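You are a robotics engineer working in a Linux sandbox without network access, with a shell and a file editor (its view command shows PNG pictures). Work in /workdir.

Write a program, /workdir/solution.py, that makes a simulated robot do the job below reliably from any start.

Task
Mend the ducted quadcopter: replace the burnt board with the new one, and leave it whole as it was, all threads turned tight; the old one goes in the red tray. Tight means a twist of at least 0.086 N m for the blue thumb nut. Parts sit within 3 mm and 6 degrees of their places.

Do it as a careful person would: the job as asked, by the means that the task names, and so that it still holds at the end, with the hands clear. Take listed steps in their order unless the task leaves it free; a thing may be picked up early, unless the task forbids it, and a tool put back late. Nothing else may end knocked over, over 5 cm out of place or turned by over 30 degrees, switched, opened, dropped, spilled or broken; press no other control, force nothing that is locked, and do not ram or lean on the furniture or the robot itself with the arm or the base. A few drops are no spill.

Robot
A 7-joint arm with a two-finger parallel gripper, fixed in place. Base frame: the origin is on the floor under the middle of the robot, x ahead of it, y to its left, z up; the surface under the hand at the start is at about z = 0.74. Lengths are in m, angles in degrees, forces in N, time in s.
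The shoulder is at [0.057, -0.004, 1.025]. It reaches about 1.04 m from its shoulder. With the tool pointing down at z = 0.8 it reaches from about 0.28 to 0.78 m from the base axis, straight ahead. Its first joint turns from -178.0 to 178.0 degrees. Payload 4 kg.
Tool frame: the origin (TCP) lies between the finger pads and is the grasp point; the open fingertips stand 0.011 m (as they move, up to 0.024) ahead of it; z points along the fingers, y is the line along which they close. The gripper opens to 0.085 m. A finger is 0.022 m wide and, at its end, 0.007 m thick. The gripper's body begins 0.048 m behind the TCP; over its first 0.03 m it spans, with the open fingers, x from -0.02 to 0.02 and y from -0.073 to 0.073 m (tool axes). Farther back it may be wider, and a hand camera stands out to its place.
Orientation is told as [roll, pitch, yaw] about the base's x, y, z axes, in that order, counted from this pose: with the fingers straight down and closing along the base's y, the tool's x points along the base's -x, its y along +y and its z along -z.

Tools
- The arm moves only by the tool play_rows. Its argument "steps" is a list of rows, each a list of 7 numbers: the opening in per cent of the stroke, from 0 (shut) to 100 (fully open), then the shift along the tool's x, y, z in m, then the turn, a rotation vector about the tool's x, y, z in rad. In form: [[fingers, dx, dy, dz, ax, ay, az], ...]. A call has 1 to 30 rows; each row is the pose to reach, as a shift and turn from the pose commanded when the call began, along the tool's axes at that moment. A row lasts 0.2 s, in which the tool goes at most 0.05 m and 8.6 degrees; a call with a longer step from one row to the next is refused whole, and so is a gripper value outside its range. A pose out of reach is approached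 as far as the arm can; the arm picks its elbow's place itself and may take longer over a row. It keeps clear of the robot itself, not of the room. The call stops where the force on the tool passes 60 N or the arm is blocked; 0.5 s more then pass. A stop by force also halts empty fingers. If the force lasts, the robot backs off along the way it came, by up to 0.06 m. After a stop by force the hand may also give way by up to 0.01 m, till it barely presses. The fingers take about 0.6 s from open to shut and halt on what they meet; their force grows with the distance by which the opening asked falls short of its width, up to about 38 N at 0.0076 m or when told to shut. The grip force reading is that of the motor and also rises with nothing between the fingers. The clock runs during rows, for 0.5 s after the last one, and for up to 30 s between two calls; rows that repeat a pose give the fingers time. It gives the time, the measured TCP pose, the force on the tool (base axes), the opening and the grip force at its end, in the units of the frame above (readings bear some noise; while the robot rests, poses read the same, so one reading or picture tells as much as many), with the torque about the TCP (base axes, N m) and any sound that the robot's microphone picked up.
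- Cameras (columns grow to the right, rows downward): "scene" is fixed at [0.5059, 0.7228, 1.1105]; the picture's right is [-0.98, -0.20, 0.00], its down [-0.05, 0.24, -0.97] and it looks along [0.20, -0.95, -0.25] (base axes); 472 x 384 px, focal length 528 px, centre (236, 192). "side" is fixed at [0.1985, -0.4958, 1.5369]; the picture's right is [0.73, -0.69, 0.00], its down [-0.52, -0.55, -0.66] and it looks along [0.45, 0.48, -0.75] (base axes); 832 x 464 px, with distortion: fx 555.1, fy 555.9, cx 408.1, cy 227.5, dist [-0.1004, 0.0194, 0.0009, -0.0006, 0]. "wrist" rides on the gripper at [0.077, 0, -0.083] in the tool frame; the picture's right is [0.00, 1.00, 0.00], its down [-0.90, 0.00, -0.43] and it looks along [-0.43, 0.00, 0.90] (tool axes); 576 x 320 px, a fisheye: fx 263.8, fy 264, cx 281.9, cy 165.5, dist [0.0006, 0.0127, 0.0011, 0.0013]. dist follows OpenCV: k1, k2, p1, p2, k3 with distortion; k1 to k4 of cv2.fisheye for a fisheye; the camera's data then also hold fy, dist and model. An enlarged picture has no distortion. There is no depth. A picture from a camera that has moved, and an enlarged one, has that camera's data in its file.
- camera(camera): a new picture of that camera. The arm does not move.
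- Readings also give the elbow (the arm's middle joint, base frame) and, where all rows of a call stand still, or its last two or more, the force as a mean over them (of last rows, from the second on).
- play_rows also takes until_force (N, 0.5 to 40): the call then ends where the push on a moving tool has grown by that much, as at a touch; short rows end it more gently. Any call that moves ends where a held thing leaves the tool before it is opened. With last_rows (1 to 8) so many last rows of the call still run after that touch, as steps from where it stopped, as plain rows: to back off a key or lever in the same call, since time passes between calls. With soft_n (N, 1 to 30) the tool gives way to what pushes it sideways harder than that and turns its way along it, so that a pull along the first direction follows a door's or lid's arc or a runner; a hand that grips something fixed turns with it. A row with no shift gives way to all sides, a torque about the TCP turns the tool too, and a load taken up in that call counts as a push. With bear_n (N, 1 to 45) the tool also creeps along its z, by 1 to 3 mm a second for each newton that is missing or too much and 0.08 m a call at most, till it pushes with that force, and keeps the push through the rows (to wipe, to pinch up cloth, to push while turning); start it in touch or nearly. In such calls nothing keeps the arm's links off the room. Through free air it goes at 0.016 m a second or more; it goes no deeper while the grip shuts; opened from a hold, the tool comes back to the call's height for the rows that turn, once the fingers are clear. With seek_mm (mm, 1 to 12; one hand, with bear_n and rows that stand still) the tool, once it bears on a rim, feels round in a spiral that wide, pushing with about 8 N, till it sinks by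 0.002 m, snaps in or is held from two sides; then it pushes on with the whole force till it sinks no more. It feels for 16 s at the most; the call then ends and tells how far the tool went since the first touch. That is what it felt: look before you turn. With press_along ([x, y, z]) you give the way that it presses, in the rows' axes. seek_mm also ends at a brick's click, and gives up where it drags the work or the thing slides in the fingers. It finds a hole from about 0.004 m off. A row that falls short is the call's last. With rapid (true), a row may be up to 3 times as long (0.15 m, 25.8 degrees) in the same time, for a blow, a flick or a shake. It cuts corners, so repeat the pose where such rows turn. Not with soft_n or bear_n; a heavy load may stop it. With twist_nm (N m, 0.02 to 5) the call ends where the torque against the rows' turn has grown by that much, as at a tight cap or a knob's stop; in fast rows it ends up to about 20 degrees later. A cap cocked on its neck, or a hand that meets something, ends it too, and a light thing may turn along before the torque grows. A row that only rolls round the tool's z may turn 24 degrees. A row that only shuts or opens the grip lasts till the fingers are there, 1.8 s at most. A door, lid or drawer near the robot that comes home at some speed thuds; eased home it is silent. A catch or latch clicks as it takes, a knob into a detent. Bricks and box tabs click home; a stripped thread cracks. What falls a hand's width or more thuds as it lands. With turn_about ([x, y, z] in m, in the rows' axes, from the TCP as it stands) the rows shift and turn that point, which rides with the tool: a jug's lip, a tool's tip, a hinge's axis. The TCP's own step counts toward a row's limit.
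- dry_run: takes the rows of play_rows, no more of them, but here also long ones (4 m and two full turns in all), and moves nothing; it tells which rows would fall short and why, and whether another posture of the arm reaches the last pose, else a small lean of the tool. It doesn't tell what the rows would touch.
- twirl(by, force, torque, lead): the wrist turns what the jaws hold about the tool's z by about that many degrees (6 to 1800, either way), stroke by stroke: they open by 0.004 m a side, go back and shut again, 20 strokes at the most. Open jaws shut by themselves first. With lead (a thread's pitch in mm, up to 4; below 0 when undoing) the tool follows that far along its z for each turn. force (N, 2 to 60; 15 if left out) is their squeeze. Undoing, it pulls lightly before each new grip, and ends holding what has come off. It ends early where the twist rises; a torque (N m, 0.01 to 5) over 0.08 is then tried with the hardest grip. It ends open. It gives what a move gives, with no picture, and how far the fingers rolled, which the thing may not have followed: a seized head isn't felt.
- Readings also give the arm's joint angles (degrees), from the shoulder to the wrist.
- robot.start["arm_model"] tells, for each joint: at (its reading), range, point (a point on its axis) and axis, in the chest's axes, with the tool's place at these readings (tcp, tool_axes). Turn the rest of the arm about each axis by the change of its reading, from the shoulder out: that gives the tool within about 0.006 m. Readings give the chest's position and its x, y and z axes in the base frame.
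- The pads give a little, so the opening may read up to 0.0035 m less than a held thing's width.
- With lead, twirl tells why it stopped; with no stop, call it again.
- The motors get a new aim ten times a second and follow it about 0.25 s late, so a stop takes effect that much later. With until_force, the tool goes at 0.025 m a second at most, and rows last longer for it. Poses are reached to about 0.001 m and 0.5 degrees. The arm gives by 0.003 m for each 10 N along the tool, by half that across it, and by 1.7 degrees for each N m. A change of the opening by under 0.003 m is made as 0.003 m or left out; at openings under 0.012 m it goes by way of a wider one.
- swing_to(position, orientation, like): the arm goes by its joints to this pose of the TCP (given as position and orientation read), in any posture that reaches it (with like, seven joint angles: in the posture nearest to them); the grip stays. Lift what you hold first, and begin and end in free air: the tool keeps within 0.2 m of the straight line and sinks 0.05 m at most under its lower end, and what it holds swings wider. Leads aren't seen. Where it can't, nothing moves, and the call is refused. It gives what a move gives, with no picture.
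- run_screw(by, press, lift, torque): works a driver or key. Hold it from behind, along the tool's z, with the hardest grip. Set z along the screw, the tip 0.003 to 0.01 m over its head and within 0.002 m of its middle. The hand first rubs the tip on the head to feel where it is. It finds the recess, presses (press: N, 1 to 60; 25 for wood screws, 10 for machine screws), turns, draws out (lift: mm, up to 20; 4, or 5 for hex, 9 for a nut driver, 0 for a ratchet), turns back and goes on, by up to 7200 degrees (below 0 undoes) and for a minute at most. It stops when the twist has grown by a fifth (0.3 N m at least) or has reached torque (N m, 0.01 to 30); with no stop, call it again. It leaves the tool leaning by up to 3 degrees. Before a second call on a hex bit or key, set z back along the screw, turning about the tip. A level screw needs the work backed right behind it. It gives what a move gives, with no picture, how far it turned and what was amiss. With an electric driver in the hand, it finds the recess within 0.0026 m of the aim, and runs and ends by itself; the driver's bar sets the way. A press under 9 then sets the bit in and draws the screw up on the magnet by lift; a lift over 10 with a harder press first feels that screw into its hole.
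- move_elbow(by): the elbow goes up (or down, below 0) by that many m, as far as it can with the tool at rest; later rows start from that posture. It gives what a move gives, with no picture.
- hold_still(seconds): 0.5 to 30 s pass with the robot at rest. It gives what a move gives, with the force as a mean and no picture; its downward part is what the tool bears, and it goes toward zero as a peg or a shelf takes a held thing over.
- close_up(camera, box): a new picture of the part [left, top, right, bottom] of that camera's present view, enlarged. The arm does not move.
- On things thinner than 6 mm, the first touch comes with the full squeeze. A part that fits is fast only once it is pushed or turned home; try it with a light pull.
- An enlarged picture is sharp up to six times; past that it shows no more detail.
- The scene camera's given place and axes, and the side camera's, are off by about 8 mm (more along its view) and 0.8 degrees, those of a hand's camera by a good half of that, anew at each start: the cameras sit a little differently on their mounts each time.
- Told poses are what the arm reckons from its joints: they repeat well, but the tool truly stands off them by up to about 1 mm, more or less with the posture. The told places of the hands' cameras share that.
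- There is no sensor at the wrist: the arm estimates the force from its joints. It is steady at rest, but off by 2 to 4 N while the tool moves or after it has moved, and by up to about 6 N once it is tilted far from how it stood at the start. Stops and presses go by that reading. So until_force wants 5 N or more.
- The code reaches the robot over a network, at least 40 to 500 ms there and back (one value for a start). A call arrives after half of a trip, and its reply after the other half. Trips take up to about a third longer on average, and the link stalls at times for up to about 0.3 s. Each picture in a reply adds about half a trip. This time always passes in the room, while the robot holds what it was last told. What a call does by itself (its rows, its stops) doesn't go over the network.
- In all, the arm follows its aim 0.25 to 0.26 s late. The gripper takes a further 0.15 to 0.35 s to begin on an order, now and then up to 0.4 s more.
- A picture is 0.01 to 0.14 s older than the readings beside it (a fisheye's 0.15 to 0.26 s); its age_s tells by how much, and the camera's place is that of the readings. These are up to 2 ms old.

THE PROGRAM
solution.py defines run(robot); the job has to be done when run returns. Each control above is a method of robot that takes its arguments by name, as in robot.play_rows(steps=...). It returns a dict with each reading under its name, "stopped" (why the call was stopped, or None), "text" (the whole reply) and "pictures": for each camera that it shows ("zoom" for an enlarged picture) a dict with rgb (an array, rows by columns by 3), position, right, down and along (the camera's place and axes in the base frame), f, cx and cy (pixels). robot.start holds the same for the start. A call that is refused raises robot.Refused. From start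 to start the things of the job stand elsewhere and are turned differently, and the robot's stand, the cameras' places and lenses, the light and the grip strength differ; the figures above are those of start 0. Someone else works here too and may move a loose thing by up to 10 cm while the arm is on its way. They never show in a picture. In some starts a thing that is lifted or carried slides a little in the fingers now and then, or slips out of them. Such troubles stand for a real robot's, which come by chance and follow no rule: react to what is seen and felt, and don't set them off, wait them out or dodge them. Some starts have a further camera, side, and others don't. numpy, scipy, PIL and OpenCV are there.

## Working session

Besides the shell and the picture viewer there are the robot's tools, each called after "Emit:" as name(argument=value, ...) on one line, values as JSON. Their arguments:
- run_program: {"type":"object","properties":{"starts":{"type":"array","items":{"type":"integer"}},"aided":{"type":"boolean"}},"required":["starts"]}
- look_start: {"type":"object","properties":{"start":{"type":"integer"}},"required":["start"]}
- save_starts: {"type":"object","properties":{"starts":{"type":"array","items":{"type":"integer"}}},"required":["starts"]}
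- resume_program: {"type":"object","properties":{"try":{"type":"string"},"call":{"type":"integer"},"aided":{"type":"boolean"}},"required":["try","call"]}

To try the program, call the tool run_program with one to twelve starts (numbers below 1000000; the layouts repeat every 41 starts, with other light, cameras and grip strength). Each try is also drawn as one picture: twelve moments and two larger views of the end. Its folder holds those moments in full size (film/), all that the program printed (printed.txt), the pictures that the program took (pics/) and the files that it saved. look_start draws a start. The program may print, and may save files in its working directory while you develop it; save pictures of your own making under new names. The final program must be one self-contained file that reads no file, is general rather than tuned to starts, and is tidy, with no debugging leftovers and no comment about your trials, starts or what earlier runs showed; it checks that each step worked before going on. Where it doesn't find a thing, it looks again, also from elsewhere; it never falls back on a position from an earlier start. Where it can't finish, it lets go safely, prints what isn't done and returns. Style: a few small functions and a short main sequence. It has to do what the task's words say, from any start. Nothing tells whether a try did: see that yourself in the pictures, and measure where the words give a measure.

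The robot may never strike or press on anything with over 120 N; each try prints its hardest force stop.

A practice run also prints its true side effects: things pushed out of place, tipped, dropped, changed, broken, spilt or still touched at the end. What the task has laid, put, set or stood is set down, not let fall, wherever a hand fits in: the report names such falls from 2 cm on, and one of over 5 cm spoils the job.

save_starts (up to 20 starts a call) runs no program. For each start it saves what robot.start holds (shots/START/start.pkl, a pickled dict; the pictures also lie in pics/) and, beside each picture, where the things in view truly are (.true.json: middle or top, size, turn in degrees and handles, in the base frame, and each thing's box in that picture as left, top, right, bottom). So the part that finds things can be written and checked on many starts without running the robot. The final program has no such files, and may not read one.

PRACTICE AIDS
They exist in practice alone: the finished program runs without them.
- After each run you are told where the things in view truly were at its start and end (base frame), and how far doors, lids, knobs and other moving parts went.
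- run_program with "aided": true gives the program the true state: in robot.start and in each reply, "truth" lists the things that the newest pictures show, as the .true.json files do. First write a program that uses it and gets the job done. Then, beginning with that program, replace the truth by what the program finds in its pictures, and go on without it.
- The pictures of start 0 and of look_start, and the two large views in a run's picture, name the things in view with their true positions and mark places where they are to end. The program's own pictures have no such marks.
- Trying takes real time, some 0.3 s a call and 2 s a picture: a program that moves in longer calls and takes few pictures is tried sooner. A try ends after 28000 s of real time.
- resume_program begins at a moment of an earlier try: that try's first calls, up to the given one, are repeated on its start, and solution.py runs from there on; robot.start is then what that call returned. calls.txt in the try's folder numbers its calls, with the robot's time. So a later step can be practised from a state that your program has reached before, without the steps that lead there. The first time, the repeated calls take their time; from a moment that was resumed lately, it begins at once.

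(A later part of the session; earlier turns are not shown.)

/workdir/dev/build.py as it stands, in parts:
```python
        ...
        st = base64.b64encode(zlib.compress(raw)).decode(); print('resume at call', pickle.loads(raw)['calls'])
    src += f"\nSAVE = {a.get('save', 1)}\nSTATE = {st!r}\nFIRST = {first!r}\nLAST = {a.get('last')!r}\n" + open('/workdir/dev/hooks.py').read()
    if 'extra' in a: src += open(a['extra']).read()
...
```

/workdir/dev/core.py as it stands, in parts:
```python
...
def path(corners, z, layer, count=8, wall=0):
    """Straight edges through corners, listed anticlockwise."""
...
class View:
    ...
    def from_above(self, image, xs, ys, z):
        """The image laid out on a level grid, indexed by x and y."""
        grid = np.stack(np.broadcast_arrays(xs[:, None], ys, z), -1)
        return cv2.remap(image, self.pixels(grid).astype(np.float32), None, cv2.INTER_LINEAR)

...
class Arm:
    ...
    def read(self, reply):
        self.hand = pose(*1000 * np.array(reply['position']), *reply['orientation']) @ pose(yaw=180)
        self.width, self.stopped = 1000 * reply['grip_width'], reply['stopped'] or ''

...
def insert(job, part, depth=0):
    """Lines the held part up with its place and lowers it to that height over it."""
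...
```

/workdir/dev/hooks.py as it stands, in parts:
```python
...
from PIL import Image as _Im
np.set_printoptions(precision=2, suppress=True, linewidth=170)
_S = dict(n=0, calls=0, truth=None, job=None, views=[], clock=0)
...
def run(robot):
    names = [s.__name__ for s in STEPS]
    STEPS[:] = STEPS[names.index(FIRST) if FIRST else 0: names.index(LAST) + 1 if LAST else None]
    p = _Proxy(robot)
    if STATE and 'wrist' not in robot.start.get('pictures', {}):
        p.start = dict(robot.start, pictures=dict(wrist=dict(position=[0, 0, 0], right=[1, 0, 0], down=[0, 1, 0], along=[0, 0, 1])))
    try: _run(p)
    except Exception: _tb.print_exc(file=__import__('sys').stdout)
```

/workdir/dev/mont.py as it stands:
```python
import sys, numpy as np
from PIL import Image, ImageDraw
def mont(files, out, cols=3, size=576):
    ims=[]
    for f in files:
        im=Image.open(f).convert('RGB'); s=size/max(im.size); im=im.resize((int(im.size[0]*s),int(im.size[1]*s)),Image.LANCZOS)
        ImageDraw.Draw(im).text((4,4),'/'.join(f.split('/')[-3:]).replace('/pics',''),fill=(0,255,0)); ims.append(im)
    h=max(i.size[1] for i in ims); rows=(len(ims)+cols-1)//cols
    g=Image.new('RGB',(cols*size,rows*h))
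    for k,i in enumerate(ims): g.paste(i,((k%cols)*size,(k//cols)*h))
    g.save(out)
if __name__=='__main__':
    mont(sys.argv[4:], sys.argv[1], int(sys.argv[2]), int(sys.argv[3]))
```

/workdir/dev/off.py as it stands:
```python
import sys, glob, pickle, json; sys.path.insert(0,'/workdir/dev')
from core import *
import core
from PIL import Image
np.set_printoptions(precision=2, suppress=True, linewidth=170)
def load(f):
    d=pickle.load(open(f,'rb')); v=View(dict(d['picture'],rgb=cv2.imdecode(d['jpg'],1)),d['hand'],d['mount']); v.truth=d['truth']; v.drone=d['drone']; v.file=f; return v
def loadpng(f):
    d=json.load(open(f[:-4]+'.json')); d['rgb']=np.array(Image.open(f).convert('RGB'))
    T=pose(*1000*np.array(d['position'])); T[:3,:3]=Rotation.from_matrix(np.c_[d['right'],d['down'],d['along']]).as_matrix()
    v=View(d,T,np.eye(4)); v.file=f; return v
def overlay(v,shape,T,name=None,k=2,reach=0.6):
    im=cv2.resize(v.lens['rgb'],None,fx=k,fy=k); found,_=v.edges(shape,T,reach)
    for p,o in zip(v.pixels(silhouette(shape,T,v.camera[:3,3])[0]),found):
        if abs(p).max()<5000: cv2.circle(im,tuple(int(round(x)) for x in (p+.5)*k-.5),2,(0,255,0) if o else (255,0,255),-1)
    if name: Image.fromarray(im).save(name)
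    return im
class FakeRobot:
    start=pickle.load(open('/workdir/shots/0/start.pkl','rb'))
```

```bash
cd /workdir; python3 - <<'E'
h=open('dev/hooks.py').read()
h=h.replace("np.set_printoptions(","_LOG = open('log.txt', 'w', buffering=1); _print = print\ndef print(*a, **k):\n    k.pop('file', None); _print(*a, file=_LOG, **k)\n    if a and isinstance(a[0], str) and not a[0].startswith((' ', '=')): _print(f\"[#{_S['calls']}]\", *a)\nnp.set_printoptions(",1)
h=h.replace("except Exception: _tb.print_exc(file=__import__('sys').stdout)","except Exception: print(_tb.format_exc())")
open('dev/hooks.py','w').write(h)
E
grep -E "fit|#" runs/010_start20/printed.txt | cut -c1-130 | sed -n '8,50p' | grep -v "q0.0"; grep -E "fit|#" runs/010_start4/printed.txt | cut -c1-150 | grep -v "q0.0"| sed -n '8,32p';  python3 dev/mont.py /tmp/m.png 6 300 $(ls runs/010_start20/o*.jpg | sed -n '4,12p') $(ls runs/010_start4/o*.jpg | sed -n '3,11p')
```

```text
    fit v7 n124 q0.80 [0.8, 0.92] res0.130 at [ 237.76 -605.47  784.62    0.38    1.13  -89.96] moved [ 0.92  0.7  -2.18  0.38  1.
    fit v7 n124 q0.11 [0.12, 0.96] res0.063 at [ 260.14 -607.6   791.76   -0.4     1.04 -113.38] moved [-0.51 -1.21  4.96 -0.4   1
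    fit v8 n160 q0.94 [0.94] res0.020 at [ 237.73 -605.7   784.12    0.27    0.33  -90.02] moved [ 0.25 -0.03 -0.49 -0.12 -0.8  -0
    fit v8 n160 q0.42 [0.4] res0.125 at [ 242.65 -601.38  783.05    0.41    0.03  -94.61] moved [-0.11  0.88 -1.57  0.12 -1.12 -0.
  #9 t15 play_rows {'n': 5, 'g': 85} -> [-47.   -17.35 255.78   0.1  -14.9   21.32] F[0.2, 1.0, -0.1] w85.3 j7 2
    fit v11 n172 q0.11 [0.11, 0.08, 0.25] res0.094 at [ 85.51 -14.17 -51.4    2.02  21.81 -97.39] moved [-2.17  1.24 -4.6   2.02 2
    fit v11 n172 q0.12 [0.12, 0.12, 0.45] res0.050 at [ 82.75  13.26 -46.46  13.46   5.71  92.08] moved [-0.43  1.33  0.34 13.46  
    fit v13 n172 q0.10 [0.1, 0.12, 0.35] res0.070 at [ 84.98 -14.98 -50.11   1.15  18.57 -97.9 ] moved [-1.48  1.46 -3.31  1.15 18
    fit v13 n172 q0.12 [0.12, 0.17, 0.45] res0.083 at [ 82.87  13.53 -47.79  13.71   4.37  92.22] moved [-1.04  1.58 -0.99 13.71  
  #14 t19 play_rows {'n': 5, 'g': 85} -> [-158.98  -63.59  255.68    0.2   -15.1    21.32] F[0.0, -0.8, 0.1] w85.3 j7 7
  #16 t22 play_rows {'n': 9, 'g': 85} -> [-157.16  159.81  255.08    0.    -14.7    41.72] F[0.4, -0.1, -0.3] w85.3 j7 -1
  #19 t26 play_rows {'n': 4, 'g': 85} -> [-245.63   79.68  256.18   -0.1   -15.1    41.72] F[1.0, 0.8, 0.8] w85.3 j7 4
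  #22 t31 play_rows {'n': 15, 'g': 85} -> [  -6.02 -222.93  255.08    0.3   -14.8     1.42] F[1.9, 0.9, -0.1] w85.3 j7 6
    fit v24 n172 q0.12 [0.1, 0.5, 0.25] res0.091 at [ 49.29  22.96  -3.54 -15.21  -2.69 -80.46] moved [ 30.48  -5.8   43.26 -15.21
    fit v25 n172 q0.38 [0.38, 0.79, 0.65] res0.136 at [-36.72 129.01 -46.87  -0.4    1.6  -45.59] moved [-0.3   0.17 -0.07 -0.4   
    fit v25 n172 q0.17 [0.16, 0.46, 0.35] res0.195 at [-35.3  126.76 -46.26   3.06   1.22 152.55] moved [ 0.63  0.23  0.54  3.06  
    fit v25 n172 q0.10 [0.26, 0.12, 0.1] res0.164 at [-34.26 109.83 -29.2    4.01  -1.67 144.91] moved [-10.07  11.    17.6    4.0
  #26 t35 play_rows {'n': 4, 'g': 85} -> [-127.02 -225.28  255.78   -0.2   -15.5     1.22] F[0.5, 0.0, 0.0] w85.3 j7 8
  #29 t38 play_rows {'n': 4, 'g': 85} -> [-126.22 -224.88  255.68   -0.2   -15.3     1.22] F[0.2, 0.6, -0.8] w85.3 j7 8
  #30 t39 play_rows {'n': 1, 'g': 85} -> [-126.22 -224.88  255.58   -0.2   -15.3     1.22] F[0.2, 0.6, -0.9] w85.3 j7 8
  #31 t40 swing_to {} -> [-105.72 -223.87  255.98    0.2   -14.9     1.72] F[-0.2, 0.3, 0.3] w85.3 j7 14
    fit v5 n160 q0.47 [0.46] res0.160 at [609.64 231.09 784.08   0.29   0.44   5.13] moved [ 1.47 -1.26 -2.31  1.24 -1.3   1.26]
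  #6 t12 play_rows {'n': 12, 'g': 85} -> [-44.49 -16.89 257.09   0.1  -15.    20.69] F[-1.3, 1.3, 0.0] w85.3 j7 0
    fit v8 n172 q0.38 [0.66, 0.38, 0.95] res0.085 at [-210.16   88.62  -41.3    -0.88    1.57  -51.92] moved [ 2.78  0.92  5.5  -0.88  1.57 -0.59]
    fit v8 n172 q0.10 [0.24, 0.17, 0.1] res0.075 at [-212.41   90.    -52.95   -2.53   -0.78  116.76] moved [ 3.4   2.43 -6.15 -2.53 -0.78 -1.91]
    fit v8 n172 q0.15 [0.66, 0.17, 0.15] res0.120 at [-210.31   88.72  -41.56    1.9     1.08   38.11] moved [ 0.87 -2.61  5.24  1.9   1.08 -0.56]
    fit v9 n172 q0.11 [0.11, 0.12, 0.35] res0.102 at [ 83.21 -12.04 -47.3    3.47  20.47 -96.7 ] moved [-1.22  1.57 -0.5   3.47 20.47 -0.66]
    fit v11 n172 q0.38 [0.62, 0.38, 1.0] res0.065 at [-209.81   88.56  -40.27   -0.35    1.02  -51.82] moved [ 3.35  1.36  6.53 -0.35  1.02 -0.35]
    fit v11 n172 q0.10 [0.59, 0.17, 0.1] res0.069 at [-210.08   88.76  -40.9     0.83   -0.01   38.11] moved [ 1.28 -3.02  5.9   0.83 -0.01 -0.42]
    fit v12 n172 q0.11 [0.11, 0.12, 0.3] res0.077 at [ 83.5  -12.79 -46.86   6.07  20.67 -96.68] moved [-1.75  1.13 -0.06  6.07 20.67 -0.53]
  #13 t15 play_rows {'n': 5, 'g': 85} -> [-159.27  -60.07  256.29    0.    -15.3    20.79] F[0.2, -0.1, 1.5] w85.3 j7 -3
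    fit v15 n172 q0.97 [0.97, 1.0, 1.0] res0.077 at [-210.23   89.41  -41.18   -0.06    1.1   -51.81] moved [ 2.05 -0.09  5.62 -0.06  1.1  -0.82]
    fit v15 n172 q0.12 [0.25, 0.12, 0.35] res0.195 at [-211.08   92.37  -48.78    2.8     1.86  -37.09] moved [-0.71 -0.13 -1.98  2.8   1.86 -1.11]
    fit v15 n172 q0.17 [0.35, 0.17, 0.25] res0.126 at [-211.42   94.96  -55.42   -1.73  -12.23  117.52] moved [  5.74   0.21  -8.62  -1.73 -12.23  -1.
    fit v17 n48 q1.00 [1.0] res0.027 at [ -41.34 -249.69  -50.79    1.73   -0.25    0.25] moved [ 1.2  -2.14 -3.99  1.73 -0.25  1.56]
    fit v17 n48 q0.46 [0.46] res0.018 at [ -52.81 -256.06  -46.46   -0.57   -0.19  -90.31] moved [ 0.64 -0.24  0.34 -0.57 -0.19  1.  ]
    fit v17 n48 q0.19 [0.19] res0.071 at [ -42.27 -246.21  -44.67    1.91   -8.6   -76.12] moved [ 1.02  0.95  2.13  1.91 -8.6  -2.81]
    fit v17 n48 q0.17 [0.17] res0.071 at [ -41.63 -248.63  -46.15   -0.07    1.66   73.95] moved [-1.37  0.79  0.65 -0.07  1.66  0.25]
  #18 t17 play_rows {'n': 1, 'g': 85} -> [-186.67  -70.83  256.19    0.    -15.     20.79] F[1.1, -1.0, 1.4] w85.3 j7 -4
  #20 t19 play_rows {'n': 9, 'g': 85} -> [  0.43 -15.49  76.99   0.1    0.6   80.29] F[0.8, -0.9, 1.0] w85.3 j7 58
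    fit v21 n160 q0.53 [0.53] res0.098 at [ 2.42 -3.5   0.72 -2.19  3.34  1.  ] moved [ 0.43 -0.5   0.72 -2.19  3.34 -1.  ]
    fit v21 n160 q0.39 [0.39] res0.170 at [  2.58 -11.39   0.89   0.23  -1.17  -1.78] moved [-0.31 -0.38  0.89  0.23 -1.17  0.22]
  #22 t24 play_rows {'n': 22, 'g': 85} -> [  0.5   15.12  78.99   0.     0.   -80.41] F[0.2, -0.5, -0.6] w85.3 j7 -86
    fit v23 n160 q0.67 [0.94] res0.055 at [ 5.59  5.72  5.15 -0.03 -0.52 -0.41] moved [ 0.49  1.78  5.15 -0.03 -0.52  1.59]
    fit v23 n160 q0.38 [0.38] res0.191 at [ 0.32  8.13 -1.28  0.88 -0.47  1.69] moved [-0.74  0.17 -1.28  0.88 -0.47 -0.31]
  #24 t27 play_rows {'n': 11, 'g': 85} -> [-60.74   0.06  77.59   0.3    0.     0.29] F[1.6, 1.2, 0.1] w85.3 j7 -14
```

View /tmp/m.png

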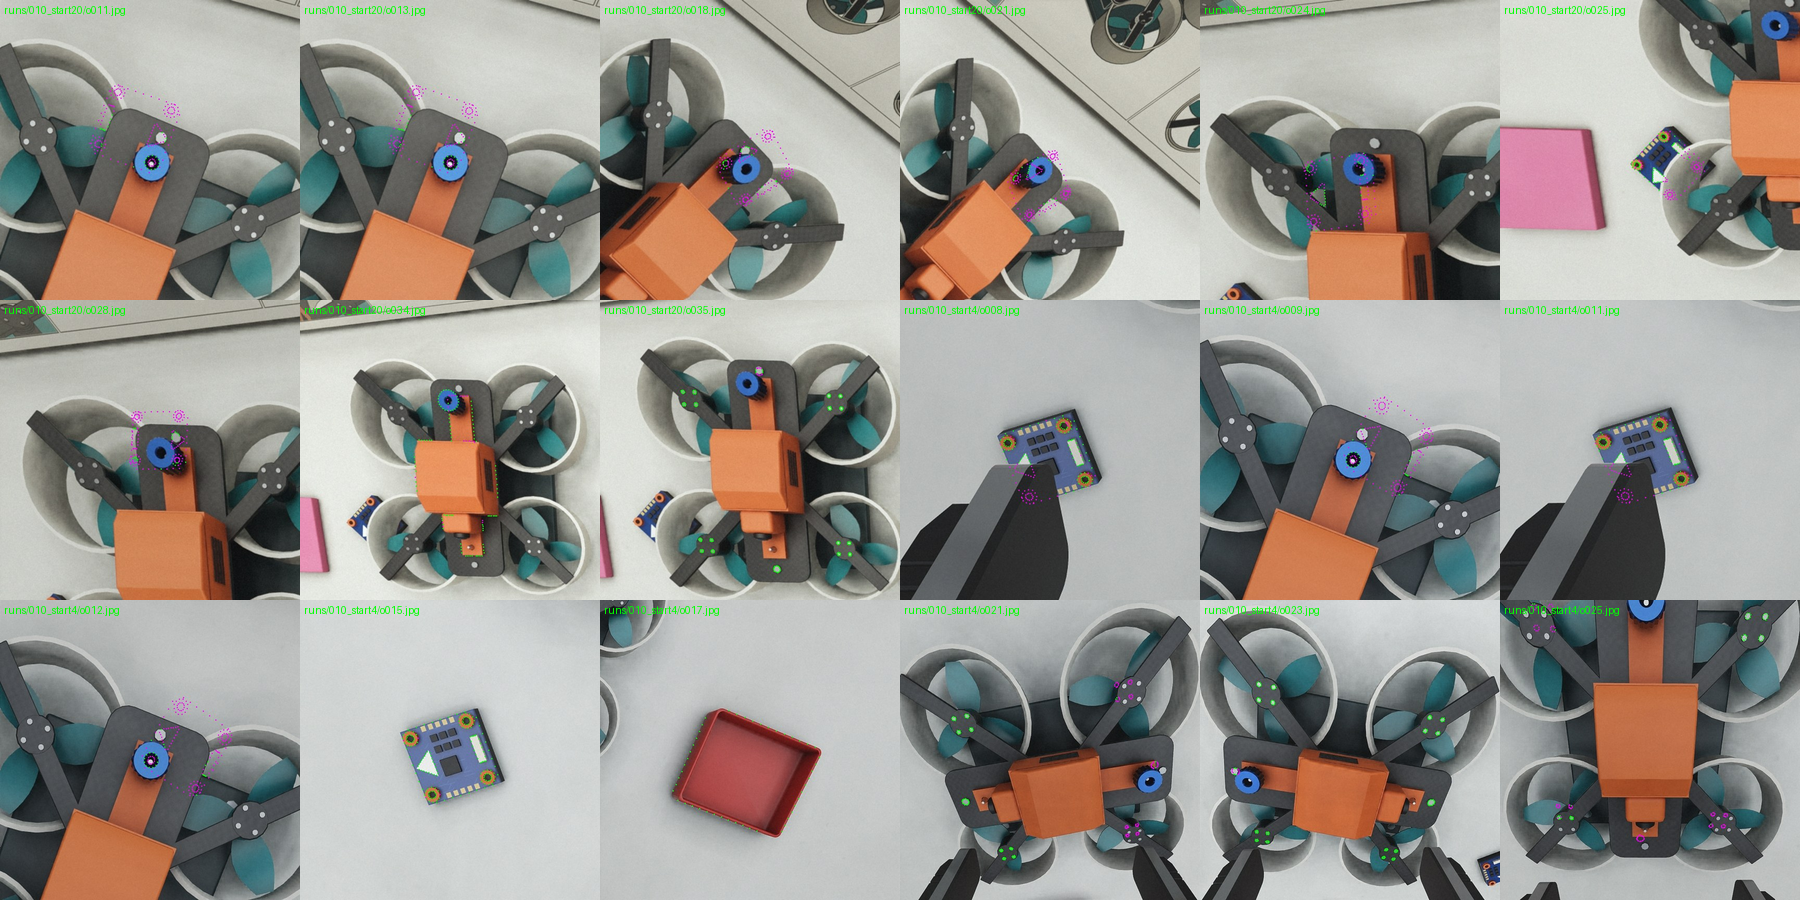

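```bash
cd /workdir; cat > /tmp/b.py <<'E'
import sys; sys.path.insert(0,'dev')
from off import *
for d in sorted(glob.glob('runs/010*')):
    for f in sorted(glob.glob(d+'/v*.pkl')):
        v=load(f)
        if v.lens.get('model')!='fisheye': continue
        t=[t for t in v.truth if t['name']=='new board']
        if not t: continue
        c=np.array(t[0]['centre'])*1000; xs=np.arange(-16,17,2.)
        p=v.from_above(v.rgb,c[0]+xs,c[1]+xs,c[2]+3); tab=np.median(v.rgb[(v.rgb.min(2)>.5)],0)
        h,s,val=cv2.split(cv2.cvtColor(p,cv2.COLOR_RGB2HSV)); h2,s2,val2=cv2.split(cv2.cvtColor((p/tab).astype(np.float32),cv2.COLOR_RGB2HSV))
        m=(abs(h-226)<14)&(s>.25)&(val>.25); m2=(abs(h2-226)<20)&(s2>.14)&(val2>.25)
        print(f[5:],'tab',tab,'hue %.0f sat75 %.2f val %.2f share %.2f -> %.2f'%(np.median(h[s>=np.median(s)]),np.percentile(s,75),np.median(val),m.mean(),m2.mean()))
E
python3 /tmp/b.py | awk '{print $1,$3,$4,$5,$6,$7,$8,$9,$10,$11,$12,$13,$14,$15,$16,$17}' | awk 'NR%2==0 || /start20/' | head -50
```

```text
010_start10/v007.pkl [0.88 0.89 0.87] hue 222 sat75 0.48 val 0.51 share 0.59 -> 0.67  
010_start10/v012.pkl [0.87 0.88 0.86] hue 222 sat75 0.52 val 0.47 share 0.62 -> 0.70  
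010_start12/v006.pkl [0.85 0.85 0.82] hue 224 sat75 0.31 val 0.54 share 0.36 -> 0.55  
010_start12/v013.pkl [0.88 0.87 0.84] hue 225 sat75 0.24 val 0.61 share 0.17 -> 0.58  
010_start15/v003.pkl [0.9 0.89 0.86] hue 225 sat75 0.54 val 0.37 share 0.42 -> 0.60  
010_start15/v009.pkl [0.82 0.81 0.78] hue 225 sat75 0.57 val 0.37 share 0.50 -> 0.62  
010_start16/v003.pkl [1. 0.99 0.96] hue 227 sat75 0.19 val 0.73 share 0.10 -> 0.31  
010_start16/v009.pkl [0.89 0.87 0.84] hue 226 sat75 0.26 val 0.61 share 0.26 -> 0.63  
010_start18/v003.pkl [0.85 0.82 0.76] hue 225 sat75 0.49 val 0.41 share 0.40 -> 0.61  
010_start18/v009.pkl [0.84 0.81 0.76] hue 224 sat75 0.48 val 0.46 share 0.47 -> 0.65  
010_start19/v003.pkl [0.84 0.84 0.83] hue 225 sat75 0.54 val 0.44 share 0.46 -> 0.51  
010_start19/v010.pkl [0.84 0.84 0.83] hue 224 sat75 0.39 val 0.24 share 0.30 -> 0.36  
010_start19/v016.pkl [0.87 0.87 0.86] hue 224 sat75 0.36 val 0.58 share 0.45 -> 0.55  
010_start20/v003.pkl [0.88 0.89 0.87] hue 45 sat75 0.13 val 0.47 share 0.00 -> 0.00  
010_start20/v006.pkl [0.89 0.9 0.87] hue 223 sat75 0.22 val 0.60 share 0.18 -> 0.36  
010_start20/v010.pkl [0.85 0.86 0.84] hue 224 sat75 0.22 val 0.60 share 0.03 -> 0.52  
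010_start20/v012.pkl [0.84 0.85 0.83] hue 224 sat75 0.22 val 0.60 share 0.03 -> 0.53  
010_start20/v015.pkl [0.96 0.98 0.95] hue 224 sat75 0.21 val 0.68 share 0.04 -> 0.40  
010_start20/v017.pkl [0.85 0.86 0.83] hue 224 sat75 0.22 val 0.61 share 0.04 -> 0.52  
010_start20/v020.pkl [0.92 0.93 0.91] hue 224 sat75 0.22 val 0.66 share 0.03 -> 0.50  
010_start20/v023.pkl [0.89 0.9 0.87] hue 221 sat75 0.15 val 0.56 share 0.16 -> 0.22  
010_start20/v027.pkl [0.84 0.85 0.83] hue 57 sat75 0.12 val 0.55 share 0.03 -> 0.09  
010_start20/v033.pkl [0.89 0.9 0.87] hue 63 sat75 0.11 val 0.57 share 0.07 -> 0.12  
010_start20/v037.pkl [0.87 0.88 0.86] hue 224 sat75 0.22 val 0.62 share 0.03 -> 0.52  
010_start20/v039.pkl [0.77 0.78 0.76] hue 224 sat75 0.22 val 0.54 share 0.07 -> 0.53  
010_start20/v042.pkl [0.85 0.86 0.84] hue 224 sat75 0.22 val 0.60 share 0.03 -> 0.52  
010_start20/v045.pkl [0.87 0.89 0.86] hue 224 sat75 0.21 val 0.62 share 0.09 -> 0.36  
010_start26/v003.pkl [0.89 0.89 0.88] hue 226 sat75 0.40 val 0.48 share 0.31 -> 0.43  
010_start26/v009.pkl [0.8 0.81 0.78] hue 224 sat75 0.57 val 0.38 share 0.51 -> 0.58  
010_start26/v014.pkl [0.83 0.84 0.82] hue 0 sat75 0.00 val 0.00 share 0.00 -> 0.00  
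010_start27/v007.pkl [0.93 0.92 0.88] hue 223 sat75 0.25 val 0.63 share 0.22 -> 0.67  
010_start27/v012.pkl [0.9 0.89 0.85] hue 0 sat75 0.00 val 0.00 share 0.00 -> 0.00  
010_start4/v007.pkl [0.8 0.81 0.8 ] hue 223 sat75 0.35 val 0.54 share 0.44 -> 0.59 
010_start4/v014.pkl [0.79 0.81 0.8 ] hue 223 sat75 0.34 val 0.57 share 0.47 -> 0.60 
010_start4/v019.pkl [0.74 0.75 0.75] hue 223 sat75 0.34 val 0.53 share 0.46 -> 0.59  
010_start4/v036.pkl [0.77 0.78 0.78] hue 223 sat75 0.35 val 0.52 share 0.48 -> 0.61  
010_start4/v041.pkl [0.75 0.76 0.76] hue 223 sat75 0.34 val 0.54 share 0.50 -> 0.61  
010_start6/v007.pkl [0.83 0.85 0.84] hue 221 sat75 0.24 val 0.70 share 0.19 -> 0.65  
010_start6/v013.pkl [0.77 0.78 0.78] hue 0 sat75 0.00 val 0.00 share 0.00 -> 0.00  
010_start9/v007.pkl [0.94 0.98 1. ] hue 222 sat75 0.35 val 0.73 share 0.53 -> 0.58 
010_start9/v012.pkl [0.91 0.95 0.97] hue 221 sat75 0.32 val 0.74 share 0.55 -> 0.60  
```

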